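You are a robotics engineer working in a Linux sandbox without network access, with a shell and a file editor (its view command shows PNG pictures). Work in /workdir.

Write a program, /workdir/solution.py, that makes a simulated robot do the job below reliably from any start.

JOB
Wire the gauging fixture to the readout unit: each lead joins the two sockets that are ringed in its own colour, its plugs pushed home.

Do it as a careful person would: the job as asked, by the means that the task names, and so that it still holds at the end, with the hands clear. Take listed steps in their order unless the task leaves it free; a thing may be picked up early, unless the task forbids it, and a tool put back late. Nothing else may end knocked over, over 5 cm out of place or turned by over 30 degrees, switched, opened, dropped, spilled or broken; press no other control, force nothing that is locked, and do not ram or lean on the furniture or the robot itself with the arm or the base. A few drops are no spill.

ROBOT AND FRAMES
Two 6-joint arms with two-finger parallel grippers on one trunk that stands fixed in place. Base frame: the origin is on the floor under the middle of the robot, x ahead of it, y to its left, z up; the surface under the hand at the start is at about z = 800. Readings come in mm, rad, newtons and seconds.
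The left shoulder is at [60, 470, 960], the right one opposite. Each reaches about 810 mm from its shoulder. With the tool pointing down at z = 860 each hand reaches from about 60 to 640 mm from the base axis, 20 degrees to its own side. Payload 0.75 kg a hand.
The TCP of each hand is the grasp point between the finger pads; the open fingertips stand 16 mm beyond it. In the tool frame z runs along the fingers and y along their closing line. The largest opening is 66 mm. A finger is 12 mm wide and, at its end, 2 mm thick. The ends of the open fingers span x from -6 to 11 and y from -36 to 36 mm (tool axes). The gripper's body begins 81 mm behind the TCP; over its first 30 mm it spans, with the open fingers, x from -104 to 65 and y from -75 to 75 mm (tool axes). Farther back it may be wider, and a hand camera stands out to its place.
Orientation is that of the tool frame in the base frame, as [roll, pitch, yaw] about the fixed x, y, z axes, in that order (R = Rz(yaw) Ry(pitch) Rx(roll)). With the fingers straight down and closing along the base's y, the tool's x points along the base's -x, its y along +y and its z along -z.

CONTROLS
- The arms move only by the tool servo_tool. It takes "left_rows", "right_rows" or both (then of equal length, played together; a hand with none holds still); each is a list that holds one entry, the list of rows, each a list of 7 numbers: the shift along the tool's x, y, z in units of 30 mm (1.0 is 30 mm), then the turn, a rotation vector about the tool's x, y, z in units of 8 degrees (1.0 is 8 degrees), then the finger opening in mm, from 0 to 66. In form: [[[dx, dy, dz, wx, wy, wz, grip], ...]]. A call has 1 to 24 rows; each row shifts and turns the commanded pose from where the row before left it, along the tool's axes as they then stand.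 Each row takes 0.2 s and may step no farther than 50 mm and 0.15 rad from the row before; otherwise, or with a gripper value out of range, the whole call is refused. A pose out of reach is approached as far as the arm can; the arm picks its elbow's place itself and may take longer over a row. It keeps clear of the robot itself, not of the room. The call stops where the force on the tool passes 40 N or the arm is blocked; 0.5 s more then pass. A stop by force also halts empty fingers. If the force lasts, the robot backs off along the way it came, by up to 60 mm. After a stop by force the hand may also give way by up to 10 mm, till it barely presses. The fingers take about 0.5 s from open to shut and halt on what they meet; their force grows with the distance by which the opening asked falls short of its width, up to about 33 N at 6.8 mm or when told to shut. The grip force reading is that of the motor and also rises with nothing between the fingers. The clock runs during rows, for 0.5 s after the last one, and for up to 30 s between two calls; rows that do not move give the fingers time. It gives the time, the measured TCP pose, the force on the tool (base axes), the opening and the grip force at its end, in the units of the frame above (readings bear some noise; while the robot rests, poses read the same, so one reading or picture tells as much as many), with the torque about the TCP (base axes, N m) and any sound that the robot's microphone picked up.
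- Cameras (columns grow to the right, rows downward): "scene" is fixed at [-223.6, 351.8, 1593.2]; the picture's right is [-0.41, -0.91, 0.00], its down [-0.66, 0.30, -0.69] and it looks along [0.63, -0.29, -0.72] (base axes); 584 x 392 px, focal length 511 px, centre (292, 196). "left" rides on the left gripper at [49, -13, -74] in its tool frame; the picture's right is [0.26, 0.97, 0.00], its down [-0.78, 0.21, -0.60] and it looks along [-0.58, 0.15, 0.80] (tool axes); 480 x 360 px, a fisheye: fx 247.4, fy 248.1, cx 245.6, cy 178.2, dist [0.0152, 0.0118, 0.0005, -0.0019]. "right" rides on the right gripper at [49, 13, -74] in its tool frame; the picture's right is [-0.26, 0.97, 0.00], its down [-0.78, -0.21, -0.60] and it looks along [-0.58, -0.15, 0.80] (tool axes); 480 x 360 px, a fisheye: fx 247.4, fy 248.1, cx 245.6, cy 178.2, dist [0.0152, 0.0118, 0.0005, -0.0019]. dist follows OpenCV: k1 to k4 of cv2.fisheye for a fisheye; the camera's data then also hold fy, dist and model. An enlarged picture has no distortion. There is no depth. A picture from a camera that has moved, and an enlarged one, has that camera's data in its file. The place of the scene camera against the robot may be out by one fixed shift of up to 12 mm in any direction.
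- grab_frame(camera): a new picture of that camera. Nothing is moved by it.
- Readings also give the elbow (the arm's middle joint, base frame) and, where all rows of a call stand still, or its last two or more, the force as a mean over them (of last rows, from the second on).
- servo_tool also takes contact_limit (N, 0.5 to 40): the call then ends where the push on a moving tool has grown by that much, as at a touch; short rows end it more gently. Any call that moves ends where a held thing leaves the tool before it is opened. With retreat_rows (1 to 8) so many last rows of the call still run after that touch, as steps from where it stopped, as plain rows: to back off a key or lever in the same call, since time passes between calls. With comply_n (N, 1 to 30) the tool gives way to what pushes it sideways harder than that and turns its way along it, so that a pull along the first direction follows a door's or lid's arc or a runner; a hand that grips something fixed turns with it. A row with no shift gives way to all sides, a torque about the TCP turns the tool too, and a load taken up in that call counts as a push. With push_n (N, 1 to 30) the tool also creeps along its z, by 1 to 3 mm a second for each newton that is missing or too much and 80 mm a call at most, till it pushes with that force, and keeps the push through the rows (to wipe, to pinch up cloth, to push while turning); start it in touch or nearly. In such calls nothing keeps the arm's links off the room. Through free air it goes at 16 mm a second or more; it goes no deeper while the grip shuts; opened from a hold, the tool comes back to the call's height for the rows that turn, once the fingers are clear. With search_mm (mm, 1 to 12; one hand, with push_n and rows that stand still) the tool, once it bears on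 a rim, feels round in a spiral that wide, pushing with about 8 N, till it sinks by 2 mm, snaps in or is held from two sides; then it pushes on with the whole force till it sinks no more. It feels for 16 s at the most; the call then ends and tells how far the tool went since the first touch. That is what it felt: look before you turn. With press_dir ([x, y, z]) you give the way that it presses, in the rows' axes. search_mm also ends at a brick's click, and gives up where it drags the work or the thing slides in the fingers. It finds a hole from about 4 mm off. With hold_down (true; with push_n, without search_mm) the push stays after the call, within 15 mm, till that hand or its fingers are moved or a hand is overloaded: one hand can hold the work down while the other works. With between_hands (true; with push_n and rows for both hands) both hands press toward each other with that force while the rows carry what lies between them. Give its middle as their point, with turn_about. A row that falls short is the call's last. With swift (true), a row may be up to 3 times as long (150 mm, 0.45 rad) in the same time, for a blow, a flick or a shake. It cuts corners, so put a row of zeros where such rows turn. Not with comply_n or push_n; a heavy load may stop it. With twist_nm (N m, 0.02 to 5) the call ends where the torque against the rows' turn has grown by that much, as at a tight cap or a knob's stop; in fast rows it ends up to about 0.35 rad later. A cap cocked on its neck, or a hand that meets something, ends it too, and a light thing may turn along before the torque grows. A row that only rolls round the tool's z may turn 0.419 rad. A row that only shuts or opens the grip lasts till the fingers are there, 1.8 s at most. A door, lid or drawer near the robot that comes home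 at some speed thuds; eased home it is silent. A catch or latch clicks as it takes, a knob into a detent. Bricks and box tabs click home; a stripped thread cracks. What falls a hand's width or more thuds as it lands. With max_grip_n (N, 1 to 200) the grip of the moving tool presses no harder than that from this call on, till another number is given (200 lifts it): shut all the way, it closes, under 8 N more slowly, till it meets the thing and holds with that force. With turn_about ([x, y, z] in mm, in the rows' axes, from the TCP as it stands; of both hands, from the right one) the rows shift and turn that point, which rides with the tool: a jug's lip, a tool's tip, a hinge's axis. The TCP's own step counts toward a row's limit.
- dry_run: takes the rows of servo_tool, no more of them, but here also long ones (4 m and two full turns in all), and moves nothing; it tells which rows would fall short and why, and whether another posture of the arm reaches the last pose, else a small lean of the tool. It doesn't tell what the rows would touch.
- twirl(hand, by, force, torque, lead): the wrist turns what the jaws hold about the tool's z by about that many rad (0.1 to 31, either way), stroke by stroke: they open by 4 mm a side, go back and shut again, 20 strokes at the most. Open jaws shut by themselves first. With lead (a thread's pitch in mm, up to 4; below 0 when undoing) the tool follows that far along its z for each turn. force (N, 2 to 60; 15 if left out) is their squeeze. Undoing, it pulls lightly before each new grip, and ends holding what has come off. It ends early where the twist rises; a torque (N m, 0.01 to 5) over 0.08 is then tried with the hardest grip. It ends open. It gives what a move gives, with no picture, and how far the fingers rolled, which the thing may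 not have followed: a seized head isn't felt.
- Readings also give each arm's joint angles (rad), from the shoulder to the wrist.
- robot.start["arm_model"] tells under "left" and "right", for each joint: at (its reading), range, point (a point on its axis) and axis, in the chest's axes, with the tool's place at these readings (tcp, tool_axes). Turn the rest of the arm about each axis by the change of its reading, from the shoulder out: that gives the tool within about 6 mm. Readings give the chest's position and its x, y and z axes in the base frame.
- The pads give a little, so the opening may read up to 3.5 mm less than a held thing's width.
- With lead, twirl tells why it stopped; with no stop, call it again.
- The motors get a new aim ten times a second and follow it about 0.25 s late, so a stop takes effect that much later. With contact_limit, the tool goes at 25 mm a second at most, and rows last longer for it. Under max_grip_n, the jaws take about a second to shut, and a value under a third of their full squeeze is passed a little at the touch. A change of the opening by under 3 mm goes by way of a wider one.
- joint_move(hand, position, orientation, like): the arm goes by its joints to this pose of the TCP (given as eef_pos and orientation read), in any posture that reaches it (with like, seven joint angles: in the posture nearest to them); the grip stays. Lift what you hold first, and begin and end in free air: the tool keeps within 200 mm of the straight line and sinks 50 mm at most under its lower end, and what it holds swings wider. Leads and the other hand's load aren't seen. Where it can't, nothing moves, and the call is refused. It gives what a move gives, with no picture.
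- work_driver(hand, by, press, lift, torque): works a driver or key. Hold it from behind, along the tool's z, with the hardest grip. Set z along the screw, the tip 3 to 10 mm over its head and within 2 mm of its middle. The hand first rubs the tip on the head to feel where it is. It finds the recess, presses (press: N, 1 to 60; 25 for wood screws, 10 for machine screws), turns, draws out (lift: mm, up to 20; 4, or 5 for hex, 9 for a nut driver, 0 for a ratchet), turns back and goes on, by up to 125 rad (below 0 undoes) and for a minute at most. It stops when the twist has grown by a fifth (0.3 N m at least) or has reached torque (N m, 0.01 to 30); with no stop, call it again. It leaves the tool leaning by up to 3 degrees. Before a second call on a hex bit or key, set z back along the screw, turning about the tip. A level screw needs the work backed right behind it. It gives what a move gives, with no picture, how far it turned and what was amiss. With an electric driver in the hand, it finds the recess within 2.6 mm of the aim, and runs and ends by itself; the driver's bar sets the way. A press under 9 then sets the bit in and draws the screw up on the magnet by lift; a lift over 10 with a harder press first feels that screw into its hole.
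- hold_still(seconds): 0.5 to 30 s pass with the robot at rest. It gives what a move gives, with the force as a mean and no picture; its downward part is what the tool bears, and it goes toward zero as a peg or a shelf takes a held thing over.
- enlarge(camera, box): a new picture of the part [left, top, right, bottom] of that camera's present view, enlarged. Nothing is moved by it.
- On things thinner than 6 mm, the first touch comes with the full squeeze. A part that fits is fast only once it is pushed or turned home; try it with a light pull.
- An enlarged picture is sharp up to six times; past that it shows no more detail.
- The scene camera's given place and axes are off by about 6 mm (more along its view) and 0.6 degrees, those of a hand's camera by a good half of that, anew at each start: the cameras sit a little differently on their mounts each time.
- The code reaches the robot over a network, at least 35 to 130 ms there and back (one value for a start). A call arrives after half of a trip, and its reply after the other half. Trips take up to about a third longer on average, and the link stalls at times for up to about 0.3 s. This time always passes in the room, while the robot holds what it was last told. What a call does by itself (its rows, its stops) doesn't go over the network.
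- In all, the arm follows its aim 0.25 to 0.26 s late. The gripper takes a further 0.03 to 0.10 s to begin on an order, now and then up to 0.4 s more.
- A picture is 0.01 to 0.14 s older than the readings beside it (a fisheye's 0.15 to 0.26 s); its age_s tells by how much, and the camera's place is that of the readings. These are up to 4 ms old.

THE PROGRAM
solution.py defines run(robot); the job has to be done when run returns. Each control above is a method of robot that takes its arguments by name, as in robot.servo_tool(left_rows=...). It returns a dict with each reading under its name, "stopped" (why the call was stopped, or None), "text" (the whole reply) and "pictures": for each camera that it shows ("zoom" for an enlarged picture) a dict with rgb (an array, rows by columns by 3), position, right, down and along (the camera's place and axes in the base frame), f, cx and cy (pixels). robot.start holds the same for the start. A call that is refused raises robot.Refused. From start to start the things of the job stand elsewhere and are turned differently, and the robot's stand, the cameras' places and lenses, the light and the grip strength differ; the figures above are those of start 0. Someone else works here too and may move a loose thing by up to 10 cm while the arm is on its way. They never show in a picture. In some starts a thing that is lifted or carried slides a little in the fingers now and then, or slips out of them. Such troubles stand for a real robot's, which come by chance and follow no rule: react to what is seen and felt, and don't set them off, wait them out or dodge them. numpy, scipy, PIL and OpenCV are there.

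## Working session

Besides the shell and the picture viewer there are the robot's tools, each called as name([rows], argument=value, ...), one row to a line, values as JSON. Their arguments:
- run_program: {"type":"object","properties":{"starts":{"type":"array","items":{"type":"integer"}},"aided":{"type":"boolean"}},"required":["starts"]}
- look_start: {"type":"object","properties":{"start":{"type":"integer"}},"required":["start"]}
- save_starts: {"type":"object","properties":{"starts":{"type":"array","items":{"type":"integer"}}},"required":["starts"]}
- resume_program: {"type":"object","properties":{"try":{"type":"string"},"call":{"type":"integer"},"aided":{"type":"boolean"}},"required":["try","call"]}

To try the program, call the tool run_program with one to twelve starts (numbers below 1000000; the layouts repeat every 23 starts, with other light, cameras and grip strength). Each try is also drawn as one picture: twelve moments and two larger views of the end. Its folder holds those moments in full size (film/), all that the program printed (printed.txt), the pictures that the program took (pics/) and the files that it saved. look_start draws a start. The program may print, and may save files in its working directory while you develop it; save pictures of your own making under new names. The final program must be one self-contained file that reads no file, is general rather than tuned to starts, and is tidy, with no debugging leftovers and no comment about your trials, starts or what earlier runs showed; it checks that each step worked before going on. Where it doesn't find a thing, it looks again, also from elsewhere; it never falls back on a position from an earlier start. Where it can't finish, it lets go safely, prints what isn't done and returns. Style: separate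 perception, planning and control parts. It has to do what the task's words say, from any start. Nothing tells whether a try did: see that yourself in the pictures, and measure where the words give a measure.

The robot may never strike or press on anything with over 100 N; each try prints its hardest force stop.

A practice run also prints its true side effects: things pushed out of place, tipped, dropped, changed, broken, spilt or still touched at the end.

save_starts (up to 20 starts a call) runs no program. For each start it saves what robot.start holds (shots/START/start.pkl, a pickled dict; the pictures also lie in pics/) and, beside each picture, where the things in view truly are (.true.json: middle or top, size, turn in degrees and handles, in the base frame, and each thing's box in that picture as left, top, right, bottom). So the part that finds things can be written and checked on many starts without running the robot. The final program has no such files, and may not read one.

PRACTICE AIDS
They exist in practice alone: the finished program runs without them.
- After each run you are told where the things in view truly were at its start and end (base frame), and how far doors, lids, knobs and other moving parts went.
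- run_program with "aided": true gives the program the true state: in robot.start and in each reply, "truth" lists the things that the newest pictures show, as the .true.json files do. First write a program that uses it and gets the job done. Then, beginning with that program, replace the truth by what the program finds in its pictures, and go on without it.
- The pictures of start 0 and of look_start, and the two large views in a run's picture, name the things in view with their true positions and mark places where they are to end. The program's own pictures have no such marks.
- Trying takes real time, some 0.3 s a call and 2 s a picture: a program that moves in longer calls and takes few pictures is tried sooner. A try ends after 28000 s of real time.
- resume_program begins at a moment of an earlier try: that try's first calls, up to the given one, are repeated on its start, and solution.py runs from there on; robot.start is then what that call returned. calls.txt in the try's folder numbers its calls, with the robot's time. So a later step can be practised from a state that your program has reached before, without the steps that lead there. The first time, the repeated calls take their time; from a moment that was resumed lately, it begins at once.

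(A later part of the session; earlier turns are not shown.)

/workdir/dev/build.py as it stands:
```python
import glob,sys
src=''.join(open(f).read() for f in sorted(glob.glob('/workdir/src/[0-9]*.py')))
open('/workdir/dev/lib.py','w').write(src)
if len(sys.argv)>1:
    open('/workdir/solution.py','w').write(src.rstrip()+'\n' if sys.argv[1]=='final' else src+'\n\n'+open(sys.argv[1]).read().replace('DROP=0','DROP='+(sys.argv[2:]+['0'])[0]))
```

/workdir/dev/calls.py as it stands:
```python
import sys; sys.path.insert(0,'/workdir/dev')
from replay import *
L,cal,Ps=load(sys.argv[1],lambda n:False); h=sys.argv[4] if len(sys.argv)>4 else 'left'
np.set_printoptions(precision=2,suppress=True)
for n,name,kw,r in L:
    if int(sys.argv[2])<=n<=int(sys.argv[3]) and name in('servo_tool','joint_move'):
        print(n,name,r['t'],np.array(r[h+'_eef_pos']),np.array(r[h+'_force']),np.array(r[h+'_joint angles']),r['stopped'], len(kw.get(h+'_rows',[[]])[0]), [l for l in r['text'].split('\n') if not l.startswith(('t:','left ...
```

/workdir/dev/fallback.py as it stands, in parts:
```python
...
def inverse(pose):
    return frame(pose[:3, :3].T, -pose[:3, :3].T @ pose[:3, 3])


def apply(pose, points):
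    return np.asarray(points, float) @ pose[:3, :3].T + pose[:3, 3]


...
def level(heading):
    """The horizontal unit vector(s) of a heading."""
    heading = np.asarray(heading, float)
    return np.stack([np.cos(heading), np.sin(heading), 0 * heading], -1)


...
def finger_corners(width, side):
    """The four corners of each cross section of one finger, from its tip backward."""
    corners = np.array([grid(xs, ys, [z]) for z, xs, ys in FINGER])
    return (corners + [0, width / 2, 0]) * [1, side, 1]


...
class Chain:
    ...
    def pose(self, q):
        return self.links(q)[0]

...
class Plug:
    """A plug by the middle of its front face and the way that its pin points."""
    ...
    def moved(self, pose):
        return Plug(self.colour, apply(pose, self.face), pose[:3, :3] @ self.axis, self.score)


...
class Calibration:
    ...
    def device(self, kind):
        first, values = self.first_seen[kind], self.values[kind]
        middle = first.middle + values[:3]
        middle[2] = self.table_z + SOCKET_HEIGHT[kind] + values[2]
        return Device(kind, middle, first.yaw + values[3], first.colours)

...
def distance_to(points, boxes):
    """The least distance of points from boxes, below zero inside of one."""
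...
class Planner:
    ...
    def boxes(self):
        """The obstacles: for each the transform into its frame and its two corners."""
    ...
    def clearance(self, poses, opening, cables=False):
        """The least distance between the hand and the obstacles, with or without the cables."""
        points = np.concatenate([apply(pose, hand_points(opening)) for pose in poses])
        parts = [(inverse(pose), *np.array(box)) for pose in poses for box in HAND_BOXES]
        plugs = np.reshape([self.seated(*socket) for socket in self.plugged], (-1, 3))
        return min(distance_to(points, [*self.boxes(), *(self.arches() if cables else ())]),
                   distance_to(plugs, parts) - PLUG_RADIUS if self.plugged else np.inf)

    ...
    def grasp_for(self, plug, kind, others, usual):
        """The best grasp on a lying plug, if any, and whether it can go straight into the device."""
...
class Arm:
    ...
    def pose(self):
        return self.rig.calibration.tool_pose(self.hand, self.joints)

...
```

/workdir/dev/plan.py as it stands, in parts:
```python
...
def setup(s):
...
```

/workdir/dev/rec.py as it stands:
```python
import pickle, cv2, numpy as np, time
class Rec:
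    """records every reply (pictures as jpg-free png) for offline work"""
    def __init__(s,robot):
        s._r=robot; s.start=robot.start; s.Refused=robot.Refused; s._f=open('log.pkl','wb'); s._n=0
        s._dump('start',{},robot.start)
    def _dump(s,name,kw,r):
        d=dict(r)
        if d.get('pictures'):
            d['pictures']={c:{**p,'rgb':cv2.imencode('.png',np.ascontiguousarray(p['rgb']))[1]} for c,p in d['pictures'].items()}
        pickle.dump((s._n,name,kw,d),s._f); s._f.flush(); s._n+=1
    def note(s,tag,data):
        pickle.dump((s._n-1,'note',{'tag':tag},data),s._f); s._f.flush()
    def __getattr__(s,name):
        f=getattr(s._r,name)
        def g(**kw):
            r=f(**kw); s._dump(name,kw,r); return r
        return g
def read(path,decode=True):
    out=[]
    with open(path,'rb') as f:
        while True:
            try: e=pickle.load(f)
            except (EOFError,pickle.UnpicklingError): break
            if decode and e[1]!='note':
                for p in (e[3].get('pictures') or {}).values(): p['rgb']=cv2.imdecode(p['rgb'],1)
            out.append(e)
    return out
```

View /workdir/runs/044_start1021/film.png

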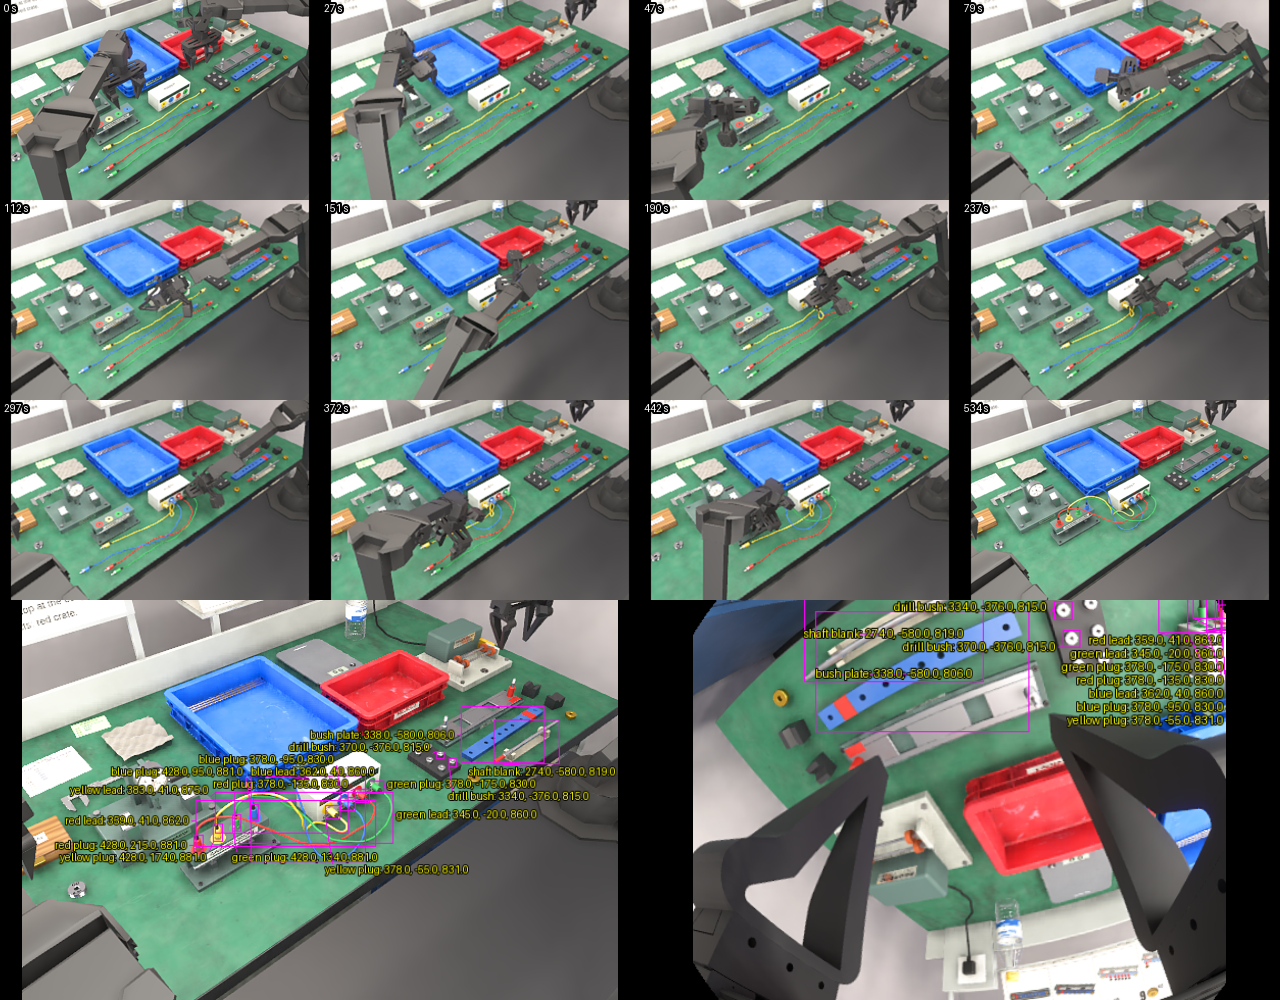

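```bash
cd /workdir && P=runs/044_start1021/pics && python dev/m.py view/a.png 3 $P/244_left.png $P/247_zoom.png $P/254_left.png $P/256_zoom.png $P/263_left.png $P/266_zoom.png && sed -n '/def grasp_for/,/def socketed_grasp/p' src/40_planning.py
```

```text
    def grasp_for(self, plug, kind, others, usual):
        """The best grasp on a lying plug, if any, and whether it can go straight into the device."""
        fallback, opening = None, self.opening_for(plug, others, usual)
        for hand in sorted(HANDS, key=lambda hand: hand != OWN_HAND[kind]):
            for grasp in itertools.islice(self.grasps(hand, plug, opening), 12):
                if self.plugging_side(hand, plug.moved(inverse(grasp.pose)), kind) is not None:
                    return grasp, True
                fallback = fallback or grasp
        return fallback, False

    def socketed_grasp(self, plug, kind):
```

View /workdir/view/a.png

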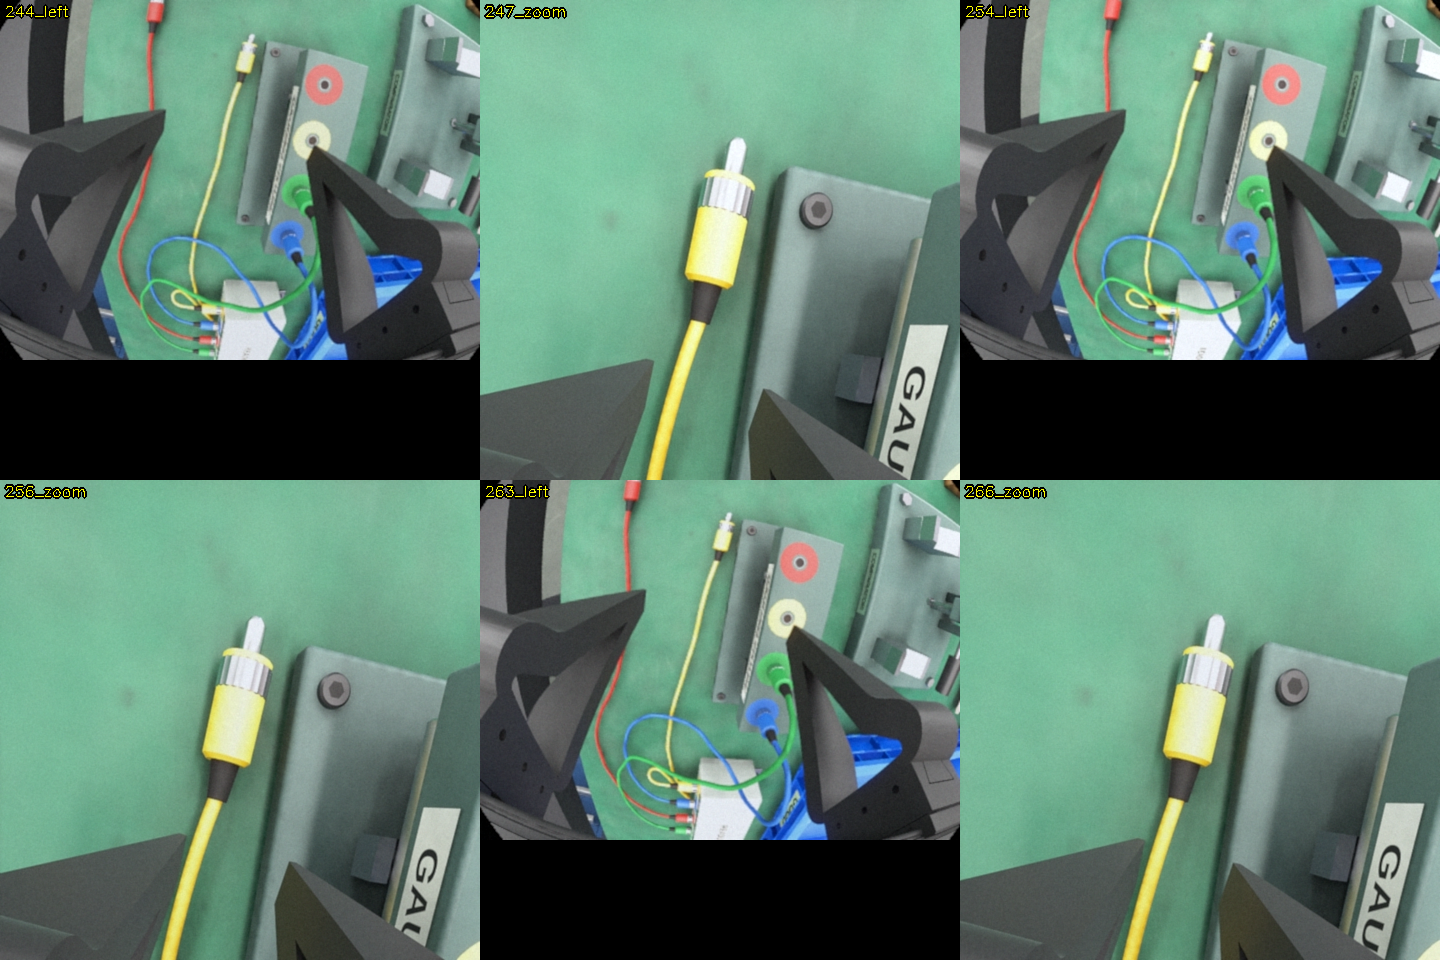

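```bash
cd /workdir && cat src/40_planning.py
```

```text
# ======================================================================================
# Planning
# ======================================================================================

OWN_HAND = {"fixture": "left", "readout": "right"}
HOVER, SEATED, STEEP = 45.0, 2.0, np.radians(88)
MAX_OPENING, RELEASE = 66.0, 22.0
INSPECTION_VIEWS = {"readout": ((0, 72), (25, 55), (-25, 55)), "fixture": ((0, 35), (-30, 35), (30, 35))}


def between(start, goal, step, turn_step):
    """Evenly spaced poses on the straight way to a goal, which is the last of them."""
    shift, turn = goal[:3, 3] - start[:3, 3], rotvec(goal[:3, :3] @ start[:3, :3].T)
    count = max(1, int(np.ceil(max(norm(shift) / step, norm(turn) / turn_step))))
    return [frame(rot(turn * share) @ start[:3, :3], start[:3, 3] + shift * share)
            for share in np.arange(1, count + 1) / count]


def subdivide(chain, start, goal, step, turn_step):
    """Joint angles on the way to a goal, such that the tool's steps stay within the limits."""
    count = 1
    while True:
        path = np.linspace(start, goal, count + 1)
        poses = [chain.pose(q) for q in path]
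        steps = [inverse(a) @ b for a, b in zip(poses, poses[1:])]
        excess = max(max(norm(s[:3, 3]) / step, norm(rotvec(s[:3, :3])) / turn_step) for s in steps)
        if excess <= 1:
            return path[1:]
        count = int(np.ceil(count * excess))


def distance_to(points, boxes):
    """The least distance of points from boxes, below zero inside of one."""
    least = np.inf
    for local, low, high in boxes:
        outside = np.abs(apply(local, points) - (low + high) / 2) - (high - low) / 2
        least = min(least, (norm(np.maximum(outside, 0)) + np.minimum(outside.max(1), 0)).min())
    return least


def hand_axes(axis, up, lean):
    """The tool's axes for holding a plug from the side `up`, leaning back over its cable."""
    up = unit(up - (up @ axis) * axis)
    x, z = axis * np.cos(lean) + up * np.sin(lean), axis * np.sin(lean) - up * np.cos(lean)
    return np.array([x, np.cross(z, x), z]).T


def grasp_pose(plug, lean, roll, opening, table_z):
    """The tool's pose with the fingertips beside the plug's barrel, just over the table."""
    axis = unit(plug.axis * [1, 1, 0])
    axes = hand_axes(axis, rot(axis * roll) @ UP, lean)
    tips = np.concatenate([finger_corners(opening, side)[0] for side in (-1, 1)]) @ axes.T
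    up = rot(axis * roll) @ UP
    position = plug.at(GRIP_AT) - tips.mean(0) - 3.0 * up
    return frame(axes, position + up * max(table_z + 1.0 - (position + tips)[:, 2].min(), 0) / up[2])


def plugging_pose(held, inward, socket, up, gap):
    """The tool's pose that has the held plug's face `gap` before the socket, the hand toward `up`."""
    axes = hand_axes(inward, up, 0) @ hand_axes(held.axis, -UP, 0).T
    return frame(axes, socket - gap * inward - axes @ held.face)


def stand_off(held):
    """The gap before a socket at which the camera sees its ring well."""
    return max(30.0, 46 + (CAMERA_PLACE - held.face) @ held.axis)


def viewing_pose(target, heading, elevation, distance, roll):
    """The tool's pose that has the camera look at a target from that side, past the fingertips."""
    back = level(heading) * np.cos(elevation) + UP * np.sin(elevation)
    top = rot(back * roll) @ np.cross(back, level(heading + np.pi / 2))
    axes = hand_axes(top, back, VIEW_ANGLE)
    return frame(axes, target + distance * back - axes @ CAMERA_PLACE)


@dataclass
class Grasp:
    hand: str
    pose: np.ndarray
    opening: float

    @property
    def hover(self):
        """The pose from which the camera sees the whole plug, beyond the fingertips."""
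        return self.pose @ frame(np.eye(3), [-13, 0, -58])

    @property
    def poses(self):
        """The poses before, at and after the grasp."""
        return [self.hover, self.pose, shifted(self.pose, HOVER * UP)]


class Planner:
    """Chooses postures and routes that are in easy reach and keep the hand clear of things."""

    LOW = np.array([-0.6, -1.2, 0.5, -2.8, 0.3, -2.85])
    HIGH = np.array([1.9, 1.1, 2.8, 2.8, 1.95, 2.85])
    PARKED = np.array([-0.1, -0.3, 1.8, 0.0, 1.6, 0.0])
    STRETCHED = 0.35   # the elbow's least angle in passing

    def __init__(self, calibration):
        self.calibration = calibration
        self.plugged = set()

    def seated(self, kind, colour):
        """Points along a plug in its socket and the stiff start of its cable."""
        device = self.calibration.device(kind)
        return Plug(colour, device.socket(colour), device.inward).at(np.linspace(0, -55, 6))

    def boxes(self):
        """The obstacles: for each the transform into its frame and its two corners."""
        for kind in self.calibration.first_seen:
            device = self.calibration.device(kind)
            local = inverse(frame(rot(UP * device.yaw), device.middle))
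            for low, high in DEVICE_BOXES[kind]:
                yield local, np.array(low), np.array(high)
            for colour in device.colours:
                if (kind, colour) in self.plugged:
                    ends = apply(local, self.seated(kind, colour))
                    yield local, ends.min(0) - PLUG_RADIUS, ends.max(0) + PLUG_RADIUS

    def arches(self):
        """Boxes like the obstacles', round the space that the cables of seated plugs arch through."""
        for kind, colour in self.plugged:
            readout = self.calibration.device("readout")
            foot = readout.socket(colour) - 90 * readout.inward + 25 * UP
            if kind == "readout":
                yield np.eye(4), foot - [30, 45, 200], foot + [50, 45, 0]
            else:
                line = np.linspace(self.calibration.device(kind).socket(colour) + 70 * UP, foot, 5)
                for ends in zip(line, line[1:]):
                    yield np.eye(4), np.min(ends, 0) - [30, 0, 200], np.max(ends, 0) + [20, 0, 0]

    def clearance(self, poses, opening, cables=False):
        """The least distance between the hand and the obstacles, with or without the cables."""
        points = np.concatenate([apply(pose, hand_points(opening)) for pose in poses])
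        parts = [(inverse(pose), *np.array(box)) for pose in poses for box in HAND_BOXES]
        plugs = np.reshape([self.seated(*socket) for socket in self.plugged], (-1, 3))
        return min(distance_to(points, [*self.boxes(), *(self.arches() if cables else ())]),
                   distance_to(plugs, parts) - PLUG_RADIUS if self.plugged else np.inf)

    def room(self, poses, opening):
        """The least distance between the hand and anything that it should not brush in passing."""
        return min(self.clearance(poses, opening, cables=True), self.height(poses, opening))

    def height(self, poses, opening):
        """The least height of the hand over the table."""
        return min(apply(pose, hand_points(opening))[:, 2].min() for pose in poses) - self.calibration.table_z

    def posture(self, hand, pose):
        """The joint angles for a pose, or None where they leave the comfortable range."""
        joints = self.calibration.posture(hand, pose)
        return joints if joints is not None and np.all((joints > self.LOW) & (joints < self.HIGH)) else None

    def climb(self, hand, joints, height):
        """Joint angles that take the tool straight up toward a height, while the elbow stays bent."""
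        pose = self.calibration.tool_pose(hand, joints)
        top = shifted(pose, UP * max(height - pose[2, 3], 0))
        path = self.calibration.path_through(hand, joints, between(pose, top, 30, 1))
        low, high = self.calibration.chains[hand].range + [[0.12], [-0.12]]
        return list(itertools.takewhile(lambda q: q[2] > self.STRETCHED, np.clip(path, low, high))) or [joints]

    def route(self, hand, start, goal, opening, margin):
        """Joint angles that lead up as far as needed, across and down to the goal's angles."""
        tool_pose = functools.partial(self.calibration.tool_pose, hand)
        best, most_room = None, -np.inf
        for height in min(tool_pose(q)[2, 3] for q in (start, goal)) + np.arange(0, 260, 20):
            rise, fall = self.climb(hand, start, height), self.climb(hand, goal, height)
            length = norm(tool_pose(fall[-1]) - tool_pose(rise[-1]))[:3].max()
            count = int(max(length / 30, np.abs(fall[-1] - rise[-1]).max() / 0.12)) + 1
            across = np.linspace(rise[-1], fall[-1], count + 1)
            room = self.room([tool_pose(q) for q in across], opening)
            if room > most_room:
                best, most_room = [*rise[:-1], *across, *fall[-2::-1], goal], room
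            if room >= margin:
                break
        return best

    def calibration_views(self, hand, start, device, count):
        """Postures that show the device's rings with the wrist turned in many ways."""
        elevations = (35, 50) if device.kind == "readout" else (50, 70, 85)
        headings = np.arange(140, 221, 20) if device.kind == "readout" else np.arange(0, 360, 30)
        views = []
        for heading, elevation, roll in np.radians(grid(headings, elevations, np.arange(0, 360, 30))):
            pose = viewing_pose(device.middle, heading + device.yaw, elevation, 210, roll)
            if abs(pose[:3, 1] @ device.row) > 0.6 and self.height([pose], 66) > 60:
                joints = self.posture(hand, pose)
                if joints is not None and self.clearance([pose], 66) > 45:
                    views.append(joints)
        chosen = [start]
        while views and len(chosen) <= count:
            spread = norm((np.array(views)[:, None] - chosen) * [2, 2, 2, 1, 2, 0.7]).min(1)
            chosen.append(views.pop(spread.argmax()))
        tour = [chosen.pop(0)]
        while chosen:
            tour.append(chosen.pop(np.abs(np.array(chosen) - tour[-1]).max(1).argmin()))
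        return tour[1:]

    def view(self, hand, target, headings, elevation, distance, rolls=(0, np.pi)):
        """The first posture that looks at a target from one of the headings with room to spare."""
        for lift, heading, roll in itertools.product((0, 25, 50, 75, 100), headings, rolls):
            pose = viewing_pose(target, heading, elevation, distance + lift, roll)
            if self.room([pose], MAX_OPENING) > 15:
                joints = self.posture(hand, pose)
                if joints is not None:
                    return joints
        return None

    def grasps(self, hand, plug, usual):
        """The ways to pick up a lying plug, the most suitable first."""
        ways, openings = [], sorted({usual, min(usual, 17.0)})
        for lean, roll, opening in grid([30, 22, 14, 6, 38, -10], np.arange(-24, 25, 6), openings):
            pose = grasp_pose(plug, np.radians(lean), np.radians(roll), opening, self.calibration.table_z)
            grasp = Grasp(hand, pose, opening)
            clearance = self.clearance(grasp.poses, opening)
            cost = abs(lean - 28) / 10 + (roll / 10) ** 2 + abs(usual - opening) / 4 + max(6 - clearance, 0)
            if clearance > 1:
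                ways.append((cost, grasp))
        for _, grasp in sorted(ways, key=lambda way: way[0]):
            if all(self.posture(hand, pose) is not None for pose in grasp.poses):
                yield grasp

    def plugging_side(self, hand, held, kind):
        """The best side of the socket for the hand to be on, or None if none will do."""
        if not self.calibration.has_sighted(hand, kind):
            return None
        device = self.calibration.device(kind)
        if kind == "readout":
            turns = np.radians([0, 15, -15, 30, -30])
            sides = [rot(device.inward * turn) @ UP for turn in turns]
        else:
            turns = np.radians(np.arange(0, 180, 12))
            sides = level(device.yaw + np.sign(self.calibration.chains[hand].shoulder[1]) * (np.pi / 2 + turns))
            turns = turns - np.radians(24)
        best, least = None, np.inf
        for turn, side in zip(turns, sides):
            poses = [plugging_pose(held, device.inward, device.socket(held.colour), side, gap)
                     for gap in (0, stand_off(held))]
            clearance = min(self.clearance(poses[:1], RELEASE), self.height(poses[:1], RELEASE))
            postures = [self.posture(hand, pose) for pose in poses] if clearance > 3 else [None]
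            if all(joints is not None for joints in postures):
                wrist = postures[0][3:5]
                cost = abs(turn) + 4 * max(0.6 - wrist[1], 0) + max(abs(wrist[0]) - 1.6, 0) + max(8 - clearance, 0) / 8
                if cost < least:
                    best, least = side, cost
        return best

    def grasp_for(self, plug, kind, others, usual):
        """The best grasp on a lying plug, if any, and whether it can go straight into the device."""
        fallback, opening = None, self.opening_for(plug, others, usual)
        for hand in sorted(HANDS, key=lambda hand: hand != OWN_HAND[kind]):
            for grasp in itertools.islice(self.grasps(hand, plug, opening), 12):
                if self.plugging_side(hand, plug.moved(inverse(grasp.pose)), kind) is not None:
                    return grasp, True
                fallback = fallback or grasp
        return fallback, False

    def socketed_grasp(self, plug, kind):
        """A grasp on a plug that stands in a socket, and the plug in the tool frame."""
        model = Plug(plug.colour, np.array([0, 0, TABLE_Z + PLUG_RADIUS]), level(0))
        for lean in np.radians([30, 14]):
            held = model.moved(inverse(grasp_pose(model, lean, 0, RELEASE, TABLE_Z)))
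            side = self.plugging_side(OWN_HAND[kind], held, kind)
            if side is not None:
                return Grasp(OWN_HAND[kind], plugging_pose(held, plug.axis, plug.face, side, 0), RELEASE), held
        return None, None

    def reaching(self, hand, place, roll):
        """A posture that has the hand reach out to a place with the last joint at `roll`, if any."""
        toward_shoulder = unit((self.calibration.chains[hand].shoulder - place) * [1, 1, 0])
        for pitch in np.radians([30, 50, 70, 85]):
            joints = self.posture(hand, frame(hand_axes(toward_shoulder, UP, -pitch), place))
            if joints is not None:
                return np.r_[joints[:5], roll]
        return None

    def hoist(self, hand, start, kind):
        """Postures that raise a lead by one plug till it hangs free, and lay the other plug down for a device."""
        home, outward = self.home_of_plugs(kind)
        for short in range(0, 400, 30):
            postures = [self.reaching(hand, home - (short + back) * outward + (LEAD_LENGTH + rise) * UP, start[5])
                        for back, rise in ((0, 25), (20, -60), (200, -220))]
            if all(joints is not None for joints in postures):
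                return postures
        return []

    def view_down(self, place, headings=()):
        """A hand and its posture that look down on a place, the nearer hand first."""
        for hand in sorted(HANDS, key=lambda hand: norm(self.calibration.chains[hand].shoulder - place)):
            for ways, rolls in ((headings, [0]), (np.radians([90, -90, 180]), [0, np.pi])):
                joints = self.view(hand, place, ways, STEEP, 170, rolls)
                if joints is not None:
                    return hand, joints
        return None, None

    def home_of_plugs(self, kind):
        """Where, and pointing which way, a plug lies handy for the device."""
        device = self.calibration.device(kind)
        outward = device.row * (1 if kind == "fixture" else -1)
        place = device.middle + 100 * outward - (120 if kind == "fixture" else 85) * level(device.yaw)
        return np.r_[place[:2], self.calibration.table_z + PLUG_RADIUS], outward

    def search_views(self, kind):
        """Hands and postures that look down all along the bench, at the likeliest places first."""
        home, outward = self.home_of_plugs(kind)
        heading = np.arctan2(-outward[1], -outward[0])
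        steps = grid([0], np.arange(-540, 200, 90)).tolist() + grid([120], np.arange(-470, 200, 130)).tolist()
        steps.sort(key=lambda step: abs(step[1] + 10) + 2 * step[0])
        for hand in sorted(HANDS, key=lambda hand: hand != OWN_HAND[kind]):
            for ahead, along in list(steps):
                place = home + [ahead, 0, 0] + along * outward
                joints = self.view(hand, place, [heading, np.pi], STEEP, 170)
                if joints is not None:
                    steps.remove([ahead, along])
                    yield hand, joints

    def is_loose(self, plug, eye):
        """Tells a plug on the bench from one in a socket and from the look of a device."""
        middle = plug.at(GRIP_AT)
        for kind, colour in self.plugged:
            device = self.calibration.device(kind)
            socketed = device.socket(colour) + GRIP_AT * device.inward
            if colour == plug.colour and norm(np.cross(socketed - eye, unit(middle - eye))) < 20:
                return False
        return distance_to(np.linspace(middle, eye, 40), self.boxes()) > 0

    def is_socketed(self, plug):
        """Tells whether a plug's pin is in a socket."""
        sockets = [self.calibration.device(kind).sockets for kind in self.calibration.first_seen]
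        return norm(np.array(sockets) - plug.face).min() < PIN_LENGTH

    def opening_for(self, plug, others, usual):
        """An opening that lets the fingers pass between a plug and its neighbours."""
        own = plug.at(np.arange(-30, 0, 4))
        gaps = [norm(own[:, None] - other.at(np.arange(-30, 4, 4))).min() for other in others]
        return float(np.clip(round(min([gap for gap in gaps if gap > 8], default=99) - 2), 16, usual))

    def resting_poses(self, hand, start, held, kind, others):
        """Poses of the tool that lay a held plug down where it is easy to take up for the device."""
        home, outward = self.home_of_plugs(kind)
        far_socket = self.calibration.device(other_of(OWN_HAND, kind)).socket(held.colour)
        places = grid([0, -50, 50, *range(-100, -400, -50)], [0, -25, 25], np.radians([0, 45, -45, 90, -90]))
        for (cables, margin), (along, ahead, turn) in itertools.product(((True, 15), (False, 15)), places):
            plug = Plug(held.colour, home + along * outward + [ahead, 0, 0], rot(turn * UP) @ outward)
            pose = plugging_pose(held, plug.axis, plug.face, UP, 0)
            pose = shifted(pose, UP * max(2 - self.height([pose], RELEASE), 2))
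            crowded = any(norm(other.face - plug.face) < 30 for other in others)
            if crowded or norm(plug.at(BOOT_END) - far_socket) > 0.75 * LEAD_LENGTH:
                continue
            joints = self.posture(hand, pose) if self.clearance([pose], RELEASE, cables) > margin else None
            if joints is not None and abs(joints[5] - start[5]) < 2.5 and self.grasp_for(plug, kind, others, 21.0)[1]:
                yield pose
```

```bash
cd /workdir && cat src/30_calibration.py | sed -n 1,75p; cat dev/plan.py | head -40; ls shots | head -30
```

```text
# ======================================================================================
# Calibration
# ======================================================================================

class Calibration:
    """Joint offsets, hand and camera mounts, table height and the devices' places, as sighted.

    A sighting is a ray from a hand camera to the middle of a ring or to a finger's edge.
    """

    ARM_SPREAD = np.r_[np.radians([1, 1, 1, 3, 3, 3]),            # joints
                       [5.0, 5.0, 5.0], np.radians([0.4] * 3),    # camera on the hand
                       [2.5, 2.5, 1.5], np.radians([1.1] * 3)]    # hand on the wrist
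    DEVICE_SPREAD = np.array([60.0, 60.0, 1.0, 0.2])
    TABLE_SPREAD = np.array([3.0])

    def __init__(self, start):
        self.chains = {hand: Chain(start, hand) for hand in HANDS}
        self.stated_mounts = {
            hand: inverse(read_pose(start, hand)) @ stated_pose(start["pictures"][hand])
            for hand in HANDS}
        self.spreads = {"left": self.ARM_SPREAD, "right": self.ARM_SPREAD, "table": self.TABLE_SPREAD}
        self.values = {name: np.zeros(len(spread)) for name, spread in self.spreads.items()}
        self.first_seen, self.ring_sightings, self.finger_sightings = {}, [], {}

    @property
    def table_z(self):
        return TABLE_Z + self.values["table"][0]

    def offsets(self, hand):
        return self.values[hand][:6]

    def mount(self, hand):
        values = self.values[hand]
        return self.stated_mounts[hand] @ frame(rot(values[9:12]), values[6:9])

    def wrist(self, hand):
        """The true tool frame within the one that the joints give."""
        return frame(rot(self.values[hand][15:]), self.values[hand][12:15])

    def tool_pose(self, hand, joints):
        return self.chains[hand].pose(joints + self.offsets(hand)) @ self.wrist(hand)

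    def camera_pose(self, hand, joints):
        return self.tool_pose(hand, joints) @ self.mount(hand)

    def path_through(self, hand, joints, poses):
        """The joint angles that take the tool through poses, beginning near the given ones."""
        path = [joints + self.offsets(hand)]
        for pose in poses:
            path.append(self.chains[hand].solve(pose @ inverse(self.wrist(hand)), path[-1])[0])
        return [q - self.offsets(hand) for q in path[1:]]

    def posture(self, hand, pose):
        joints = self.chains[hand].posture(pose @ inverse(self.wrist(hand)))
        return None if joints is None else joints - self.offsets(hand)

    def device(self, kind):
        first, values = self.first_seen[kind], self.values[kind]
        middle = first.middle + values[:3]
        middle[2] = self.table_z + SOCKET_HEIGHT[kind] + values[2]
        return Device(kind, middle, first.yaw + values[3], first.colours)

    def add_device(self, device):
        self.first_seen[device.kind] = device
        self.values[device.kind], self.spreads[device.kind] = np.zeros(4), self.DEVICE_SPREAD

    def add_rings(self, picture, kind, sightings):
        if len(sightings) >= 2:
            numbers, rays, weights = map(np.array, zip(*sightings))
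            self.ring_sightings.append((picture.hand, picture.joints, kind, numbers, rays, weights))

    def add_fingers(self, pictures, opening):
        hand, shots = pictures[0].hand, [picture.shot for picture in pictures]
        self.finger_sightings[hand] = sight_fingers(shots, self.stated_mounts[hand], opening)
import sys; sys.path.insert(0,'/workdir/dev')
from lib import *; import pickle,time,glob,json
np.set_printoptions(precision=2,suppress=True,linewidth=200)
OFF=[(0,0),(50,-50),(0,-50),(0,-100),(100,0),(0,-100),(0,-100),(0,-100),(0,-50),(0,-100),(50,-150),(0,-50),(50,-150),(0,-50),(50,-150),(50,-50),(100,-150),(0,-100),(50,-200),(50,-100),(0,0),(100,-100),(0,-50)]
def setup(s):
    st=pickle.load(open(f'shots/{s}/start.pkl','rb')); cal=Calibration(st); pl=Planner(cal); cal.has_sighted=lambda *a:True
    T={}
    for f in glob.glob(f'shots/{s}/pics/*.true.json'):
        for t in json.load(open(f))['things']:
            if t['name'].endswith('plug') and t['centre'][2]>800:
                ax=level(np.radians(t['yaw']+90)); ax*=np.sign(ax[1]*(t['centre'][1]-60)); T['fixture' if t['centre'][1]>60 else 'readout',t['name'].split()[0]]=Plug(t['name'].split()[0],np.array(t['centre'])+14*ax,ax)
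    dx,dy=OFF[s]
    cal.add_device(Device('fixture',np.array([429+dx,254+dy,866.]),0.,('blue','green','yellow','red')))
    cal.add_device(Device('readout',np.array([390+dx,-16+dy,829.]),0.,('green','red','blue','yellow')))
    return st,cal,pl,T
if __name__=='__main__':
  for s in range(23):
    st,cal,pl,T=setup(s); out=[]; t=time.time()
    for k in('readout','fixture'):
        h=OWN_HAND[k]; d=cal.device(k)
        out.append('V%d'%len(pl.calibration_views(h,Planner.PARKED,d,7)))
        for c in d.colours[::-1] if k=='readout' else d.colours:
            p=T.get((k,c))
            if p is None: out.append('none'); continue
            g=pl.grasp_for(p,k,list(T.values()),21)[0]; o=g.opening if g else 0
            if g is None: out.append('NOGRASP'); continue
            held=p.moved(inverse(g.pose)); side=pl.plugging_side(g.hand,held,k)
            lean=np.degrees(np.arcsin(held.axis[2])); roll=np.degrees(np.arcsin(g.pose[2,1]))
            a='X' if side is None else np.degrees(np.arcsin(side[1]) if k=='readout' else np.arctan2(side[1],side[0])).round().astype(int)
            q=None if side is None else pl.posture(g.hand,plugging_pose(held,d.inward,d.socket(c),side,0))
            out.append(f"{g.hand[0] if g.hand!=h else ''}{lean:.0f}{'/%.0f'%roll if abs(roll)>1 else ''}{'o%d'%o if o<21 else ''}>{a}"+('' if q is None else f"({q[3]:.1f},{q[4]:.1f})"))
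            pl.plugged.add((k,c))
    for k in('readout','fixture'):
        d=cal.device(k)
        out.append('i' if pl.view(OWN_HAND[k],d.middle-15*d.inward,[np.pi],np.radians(75 if k=='readout' else 35),180) is not None else 'NOINSP')
    print(s,*out,round(time.time()-t,1))
0
1
10
11
12
13
14
15
16
17
18
19
2
20
21
22
3
4
5
6
7
8
9
```

```bash
cd /workdir && cat > /tmp/g.py <<'EOF'
import sys; sys.path.insert(0,'/workdir/dev')
from plan import *
st,cal,pl,T=setup(9)
d=cal.device('fixture'); print(d.middle)
pl.plugged|={('fixture','blue'),('fixture','green')}
for gap in (0,1,2,3,4,5,6,7,8,10,12,15):
  for hd in (85,90,95):
    ax=level(np.radians(hd))
    mid=np.array([d.middle[0]-33-6.5-gap,d.middle[1]+78,806.5])
    p=Plug('yellow',mid+16*ax,ax)
    g,ok=pl.grasp_for(p,'fixture',[],21.)
    if g is None: print(gap,hd,'none'); continue
    held=p.moved(inverse(g.pose))
    dense=np.concatenate([np.linspace(finger_corners(g.opening,s)[0],finger_corners(g.opening,s)[1],30).reshape(-1,3) for s in (-1,1)])
    print(gap,hd,g.hand,ok,'o',g.opening,'lean %.0f roll %.0f'%(np.degrees(np.arcsin(held.axis[2])),np.degrees(np.arcsin(g.pose[2,1]))),'clear %.1f'%pl.clearance(g.poses,g.opening),'dense %.1f'%distance_to(apply(g.pose,dense),pl.boxes()))
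EOF
python /tmp/g.py
```

```text
[429. 154. 867.]
0 85 left True o 21.0 lean 30 roll 24 clear 2.2 dense 2.2
0 90 left True o 21.0 lean 30 roll 24 clear 2.2 dense 2.2
0 95 left True o 21.0 lean 22 roll 24 clear 2.2 dense 2.2
1 85 left True o 21.0 lean 30 roll 24 clear 2.2 dense 2.2
1 90 left True o 21.0 lean 30 roll 24 clear 2.2 dense 2.2
1 95 left True o 21.0 lean 30 roll 24 clear 2.2 dense 2.2
2 85 left True o 21.0 lean 30 roll 24 clear 2.2 dense 2.2
2 90 left True o 21.0 lean 30 roll 24 clear 2.2 dense 2.2
2 95 left True o 21.0 lean 30 roll 24 clear 2.2 dense 2.2
3 85 left True o 21.0 lean 30 roll 24 clear 2.2 dense 2.2
3 90 left True o 21.0 lean 30 roll 24 clear 2.2 dense 2.2
3 95 left True o 21.0 lean 30 roll 24 clear 2.2 dense 2.2
4 85 left True o 21.0 lean 30 roll 24 clear 2.5 dense 2.5
4 90 left True o 21.0 lean 30 roll 24 clear 2.3 dense 2.3
4 95 left True o 21.0 lean 30 roll 24 clear 2.3 dense 2.3
5 85 left True o 17.0 lean 30 roll 6 clear 1.1 dense -0.4
5 90 left True o 21.0 lean 30 roll 24 clear 2.8 dense 2.8
5 95 left True o 21.0 lean 30 roll 24 clear 2.6 dense 2.6
6 85 left True o 17.0 lean 30 roll 6 clear 2.1 dense 0.4
6 90 left True o 17.0 lean 30 roll 12 clear 1.8 dense 0.7
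6 95 left True o 17.0 lean 14 roll 12 clear 1.4 dense 0.7
7 85 left True o 17.0 lean 22 roll 6 clear 2.9 dense 1.5
7 90 left True o 17.0 lean 30 roll 12 clear 2.8 dense 1.7
7 95 left True o 17.0 lean 14 roll 12 clear 2.4 dense 1.5
8 85 left True o 17.0 lean 22 roll 6 clear 3.9 dense 2.5
8 90 left True o 17.0 lean 30 roll 12 clear 3.8 dense 2.6
8 95 left True o 17.0 lean 14 roll 12 clear 3.4 dense 2.4
10 85 left True o 17.0 lean 22 roll 6 clear 5.8 dense 4.3
10 90 left True o 17.0 lean 22 roll 12 clear 5.8 dense 4.7
10 95 left True o 17.0 lean 14 roll 12 clear 5.4 dense 4.4
12 85 left True o 21.0 lean 22 roll 6 clear 6.0 dense 4.5
12 90 left True o 21.0 lean 22 roll 12 clear 5.9 dense 5.1
12 95 left True o 17.0 lean 22 roll 12 clear 6.0 dense 6.0
15 85 left True o 21.0 lean 22 roll 6 clear 8.0 dense 7.3
15 90 left True o 21.0 lean 22 roll 6 clear 5.9 dense 6.4
15 95 left True o 21.0 lean 22 roll 12 clear 7.2 dense 7.3
```

```bash
cd /workdir && python dev/build.py dev/trace.py
```

```text
(no output)
```

run_program(starts=[1021])

```text
start 1021: the program ran to its end; ended at 519 s after 262 calls; force stops 0; side effects: none; picture: runs/045_start1021/film.png
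truly, at the start (base frame, mm): green lead middle [266.0, 20.0, 802.0]; green plug middle [263.0, 269.0, 806.0], turned 0.0 degrees; green plug middle [263.0, -229.0, 806.0], turned 180.0 degrees; red lead middle [295.0, 20.0, 803.0]; red plug middle [292.0, 264.0, 806.0], turned 0.0 degrees; red plug middle [292.0, -224.0, 806.0], turned 180.0 degrees; blue lead middle [331.0, 84.0, 803.0]; blue plug middle [337.0, 333.0, 806.0], turned -2.0 degrees; blue plug middle [318.0, -164.0, 806.0], turned 178.0 degrees; yellow lead middle [362.0, -17.0, 803.0]; yellow plug middle [368.0, 227.0, 806.0], turned -6.0 degrees; yellow plug middle [366.0, -260.0, 806.0], turned -178.0 degrees; drill bush middle [334.0, -340.0, 815.0], turned -90.0 degrees; drill bush middle [370.0, -340.0, 815.0], turned -90.0 degrees; dial arm middle [588.0, 216.0, 925.0], turned to -0.0 degrees (shut 0.0, open 100.0); drill bush middle [406.0, -340.0, 815.0], turned -90.0 degrees
truly, at the end (base frame, mm): green lead middle [347.0, -21.0, 861.0]; green plug middle [428.0, 134.0, 882.0], turned -54.0 degrees; green plug middle [378.0, -175.0, 829.0], turned -101.0 degrees; red lead middle [360.0, 40.0, 862.0]; red plug middle [428.0, 214.0, 882.0], turned -51.0 degrees; red plug middle [378.0, -135.0, 830.0], turned -92.0 degrees; blue lead middle [361.0, 4.0, 858.0]; blue plug middle [428.0, 95.0, 881.0], turned 25.0 degrees; blue plug middle [378.0, -95.0, 830.0], turned -89.0 degrees; yellow lead middle [387.0, 40.0, 877.0]; yellow plug middle [428.0, 174.0, 882.0], turned -157.0 degrees; yellow plug middle [378.0, -55.0, 830.0], turned -82.0 degrees; shaft blank middle [274.0, -580.0, 819.0], turned 90.0 degrees; bush plate middle [338.0, -580.0, 806.0], turned -88.0 degrees; drill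 bush middle [334.0, -376.0, 815.0], turned -90.0 degrees; drill bush middle [370.0, -376.0, 815.0], turned -90.0 degrees
truly, parts that move: dial arm turns from 0 (shut) to 100 (open) degrees: -0 at the start, -0 to -0 on the way, -0 at the end; dial needle turns from 0 (shut) to 576 (open) degrees: -0.1 at the start, -0.1 to -0.1 on the way, -0.1 at the end; dial plunger slides from 0 (shut) to 8 (open) mm: -0 at the start, -0 to -0 on the way, -0 at the end; right bench drawer slides from 0 (shut) to 340 (open) mm: 0 at the start, 0 to 0 on the way, 0 at the end
yellow at the fixture: the fingers did not get beside the plug
All four leads are connected.
```

```bash
cd /workdir && python dev/build.py final && md5sum solution.py && grep -n "SETBACK" -B6 -A3 runs/045_start1021/my.txt | cut -c1-220 | head -60
```

```text
535ed8f9a93dfc628424e362eaacd66c  solution.py
123-203 404.6 connect fixture green -> None 
124-206 411.0 note_plugs -> [<y [374.5 241.2 801.7] h88 p-0 s0.72> <r [287.6 275.3 805.3] h91 p-2 s0.47>] 
125-206 411.0 leads_in_the_way <y [375.2 240.4 801.8] h86 p0 s0.77> -> [{'blue'} set()] 
126-208 415.7 note_plugs -> [<y [375.6 240.4 802.2] h86 p1 s0.95>] 
127-208 415.7 close_in <y [375.2 240.4 801.8] h86 p0 s0.77> fixture 21.00 -> [<y [375.6 240.4 802.2] h86 p1 s0.95> <G l o21 lean22 roll6>] 
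128-212 420.9 settle -> 5.90 [1.1 3.8 5.7]
129:212 420.9 take SETBACK the fingers did not get beside the plug
130-215 424.2 note_plugs -> [<y [375.8 241.2 801.8] h87 p0 s0.69>] 
131-215 424.2 leads_in_the_way <y [375.6 240.4 802.2] h86 p1 s0.95> -> [{'blue'} set()] 
132-217 428.6 note_plugs -> [<y [376.  240.4 802.2] h86 p0 s0.97>] 
```

```bash
cd /workdir && grep -n "survey\|cross_check\|settle\|take\|close_in" runs/045_start1021/my.txt | cut -c1-250; sed -n 132,142p runs/045_start1021/my.txt | cut -c1-200; python dev/calls.py 045_start1021 207 222 left 2>&1 | cut -c1-200
```

```text
5: 22  48.8 survey fixture -> None <fixture [416.2 142.8 865.8] -0.026>[ 0.  -0.   0.4  3.7  1.2  1.7  4.3  2.2 -4.6  0.1  0.2  0.1 -0.4 -1.9  0.6 -0.2  0.3 -0.2]798.95
10: 42  97.2 survey readout -> None <readout [ 396.6 -118.5  827.5] -0.000>[-0.   0.3  0.3 -1.1 -1.4  2.7  0.5  3.9 -0.4  0.1 -0.  -0.4  0.5 -0.   0.3  0.1 -0.2  0.4]798.21
15: 51 121.9 cross_check fixture -> None [<fixture [427.6 155.8 864.9] 0.012> <readout [ 392.2 -114.3  826.9] 0.010>][-2.   0.1  0.4  3.7  1.2  1.8][ 0.7  0.4  0.2 -1.2 -1.4  2.8]
20: 63 158.9 cross_check readout -> None [<fixture [427.  155.5 862.1] 0.011> <readout [ 391.9 -114.8  824.8] 0.009>][-2.   0.5  0.3  3.7  1.2  1.9][ 0.7  0.7  0.2 -1.1 -1.4  3. ]
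25: 72 180.6 close_in <y [ 368.1 -272.9  801.4] h-87 p-1 s0.72> readout 21.00 -> [<y [ 367.5 -273.2  802.1] h-87 p-0 s0.97> <G r o21 lean14 roll0>] 
26: 74 183.4 settle -> 0.84 [ 0.1  0.8 -0.8]
27: 76 186.2 take -> None <y [19.7  0.1 16.2] h-0 p14 s0.97>11.6
30: 80 194.7 settle -> 0.68 [ 0.1 -0.2 -0.6]
43: 94 215.5 close_in <b [ 318.1 -178.3  805.9] h-92 p-3 s0.71> readout 21.00 -> [<b [ 317.7 -177.2  802.9] h-92 p2 s0.93> <G r o21 lean30 roll0>] 
44: 96 218.6 settle -> 0.70 [ 1.5 -0.6 -0.3]
45: 98 221.3 take -> None <b [17.6  0.7 19.7] h0 p29 s0.93>11.6
48:103 230.9 settle -> 0.39 [ 0.1 -0.1  0.3]
61:117 252.5 close_in <r [ 292.7 -237.1  802.4] h-90 p0 s0.75> readout 21.00 -> [<r [ 293.  -237.4  803.4] h-90 p2 s0.92> <G r o21 lean30 roll0>] 
62:119 255.6 settle -> 0.63 [-0.5 -1.5  0.1]
63:121 258.3 take -> None <r [16.8 -0.5 19.7] h-0 p28 s0.92>11.6
66:125 266.1 settle -> 0.79 [ 0.9 -0.7  0. ]
75:134 280.7 close_in <g [ 263.9 -242.9  802.9] h-90 p2 s0.92> readout 21.00 -> [<g [ 264.  -242.7  803. ] h-90 p2 s0.93> <G r o21 lean30 roll0>] 
76:136 283.6 settle -> 0.63 [1.  0.7 0.4]
77:138 286.4 take -> None <g [18.2  1.  21.1] h-0 p28 s0.93>11.6
80:143 295.0 settle -> 1.44 [-1.3  0.2 -1.3]
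94:162 331.3 close_in <b [332.2 342.5 802.2] h84 p-0 s0.90> fixture 21.00 -> [<b [331.9 342.2 803.1] h85 p1 s0.92> <G l o21 lean30 roll-0>] 
95:164 334.2 settle -> 0.63 [0.1 1.1 0.4]
96:166 337.0 take -> None <b [17.3 -0.4 20.7] h0 p29 s0.92>11.6
99:171 347.2 settle -> 0.78 [-0.1  0.6 -1.1]
109:184 372.3 close_in <g [259.1 263.6 801.9] h88 p-0 s0.88> fixture 21.00 -> [<g [259.9 264.3 803. ] h88 p1 s0.90> <G l o21 lean30 roll-0>] 
110:186 375.3 settle -> 0.23 [ 0.  -0.4 -0.1]
111:188 378.1 take -> None <g [18.6  0.3 20.5] h0 p29 s0.90>11.6
114:192 387.9 settle -> 0.79 [ 0.1 -0.7  0.8]
127:208 415.7 close_in <y [375.2 240.4 801.8] h86 p0 s0.77> fixture 21.00 -> [<y [375.6 240.4 802.2] h86 p1 s0.95> <G l o21 lean22 roll6>] 
128:212 420.9 settle -> 5.90 [1.1 3.8 5.7]
129:212 420.9 take SETBACK the fingers did not get beside the plug
133:217 428.6 close_in <y [375.6 240.4 802.2] h86 p1 s0.95> fixture 21.00 -> [<y [376.  240.4 802.2] h86 p0 s0.97> <G l o21 lean22 roll6>] 
134:220 433.0 settle -> 0.66 [-1.6 -0.2  0. ]
135:222 435.8 take -> None <y [18.7  0.6 18.2] h-0 p22 s0.97>11.6
138:227 445.1 settle -> 0.81 [-0.7  0.3 -1.1]
146:238 467.2 close_in <r [287.6 275.3 805.3] h91 p-2 s0.47> fixture 21.00 -> [<r [287.  275.7 803.2] h90 p1 s0.93> <G l o21 lean30 roll0>] 
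147:240 470.3 settle -> 0.45 [ 0.6  0.9 -0.1]
148:242 473.0 take -> None <r [17.2 -0.8 20.2] h-0 p29 s0.93>11.6
151:247 482.8 settle -> 0.42 [ 0.  -0.3 -0.8]
217 428.6 note_plugs -> [<y [376.  240.4 802.2] h86 p0 s0.97>] 
217 428.6 close_in <y [375.6 240.4 802.2] h86 p1 s0.95> fixture 21.00 -> [<y [376.  240.4 802.2] h86 p0 s0.97> <G l o21 lean22 roll6>] 
220 433.0 settle -> 0.66 [-1.6 -0.2  0. ]
222 435.8 take -> None <y [18.7  0.6 18.2] h-0 p22 s0.97>11.6
225 442.6 find_held_plug -> <y [19.   0.1 19.5] h-0 p22 s1.00> 
225 442.6 line_up -> <I <y [19.   0.1 19.5] h-0 p22 s1.00> d[ 0.5 -1.4  0. ] side[-0.22, 0.98, 0.0]> 
227 445.1 settle -> 0.81 [-0.7  0.3 -1.1]
231 452.9    ! servo_tool  snap
231 452.9 press -> 4.39 F11.0 [-2.2  0.2  0.9] snap w11.6[-6.6  5.7 15.8]
232 454.3 press -> 0.28 F15.0 [-2.  -0.1  0.6] snap w11.6[-7.2  6.4 26. ]
233 455.5 push 18.00 -> True [-2.2 -0.2  0.9] snap w11.6
207 servo_tool 415.7 [372.2 172.4 870. ] [-0.4 -0.8  2.2] [ 0.94  0.49  0.    1.58 -0.41  1.27 -0.62] None 8 ["left joints allow a turn about the tool's z of: [2.443, -3.665]"]
209 servo_tool 418.0 [380.3 208.6 832.1] [-0.4 -0.6  1.7] [ 0.87  0.5   0.    1.72 -0.44  1.12 -0.62] None 4 ["left joints allow a turn about the tool's z of: [2.443, -3.665]"]
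210 servo_tool 418.9 [380.7 208.2 826.6] [-7.8  9.1 10.7] [ 0.87  0.52  0.    1.71 -0.45  1.12 -0.61] None 2 ["left joints allow a turn about the tool's z of: [2.443, -3.665]"]
211 servo_tool 419.9 [380.5 208.1 826.3] [-2.6  2.4 20.2] [ 0.87  0.51  0.    1.72 -0.45  1.1  -0.61] None 2 ["left joints allow a turn about the tool's z of: [2.443, -3.665]"]
212 servo_tool 420.9 [380.4 208.2 826.3] [-2.9  4.2 24.4] [ 0.87  0.51  0.    1.73 -0.45  1.1  -0.61] None 2 ["left joints allow a turn about the tool's z of: [2.443, -3.665]"]
213 servo_tool 422.1 [372.7 194.8 859.2] [ 0.2  0.2 -3.3] [ 0.9   0.45  0.    1.69 -0.41  1.19 -0.63] None 3 ["left joints allow a turn about the tool's z of: [2.443, -3.665]"]
214 servo_tool 424.2 [373.9 166.3 942.6] [-5.9  6.2 -1.2] [ 0.88  0.4   0.    1.44 -0.25  1.45 -0.81] None 7 ["left joints allow a turn about the tool's z of: [2.094, -3.84]"]
216 servo_tool 428.6 [369.9 172.8 870.1] [-0.3  0.2  2.2] [ 0.94  0.49  0.    1.59 -0.4   1.27 -0.62] None 8 ["left joints allow a turn about the tool's z of: [2.443, -3.665]"]
218 servo_tool 430.9 [378.7 204.8 831.8] [ 0.6 -0.6  2.2] [ 0.88  0.5   0.    1.72 -0.44  1.12 -0.62] None 4 ["left joints allow a turn about the tool's z of: [2.443, -3.665]"]
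219 servo_tool 431.9 [378.5 204.6 822.4] [-2.3  0.4  4.3] [ 0.88  0.52  0.    1.72 -0.44  1.1  -0.61] None 2 ["left joints allow a turn about the tool's z of: [2.443, -3.665]"]
220 servo_tool 433.0 [378.  204.1 820.5] [-2.2 -2.5  8.9] [ 0.88  0.52  0.    1.72 -0.45  1.09 -0.61] None 2 ["left joints allow a turn about the tool's z of: [2.443, -3.665]"]
221 servo_tool 434.4 [379.  204.3 819.4] [-2.4 -0.3  5.9] [ 0.88  0.53  0.    1.72 -0.45  1.09 -0.61] None 3 ["left joints allow a turn about the tool's z of: [2.443, -3.665]"]
222 servo_tool 435.8 [378.7 182.5 863.7] [-0.4 -0.2 -4.5] [ 0.91  0.48  0.    1.62 -0.42  1.23 -0.64] None 4 ["left joints allow a turn about the tool's z of: [2.269, -3.665]"]
```

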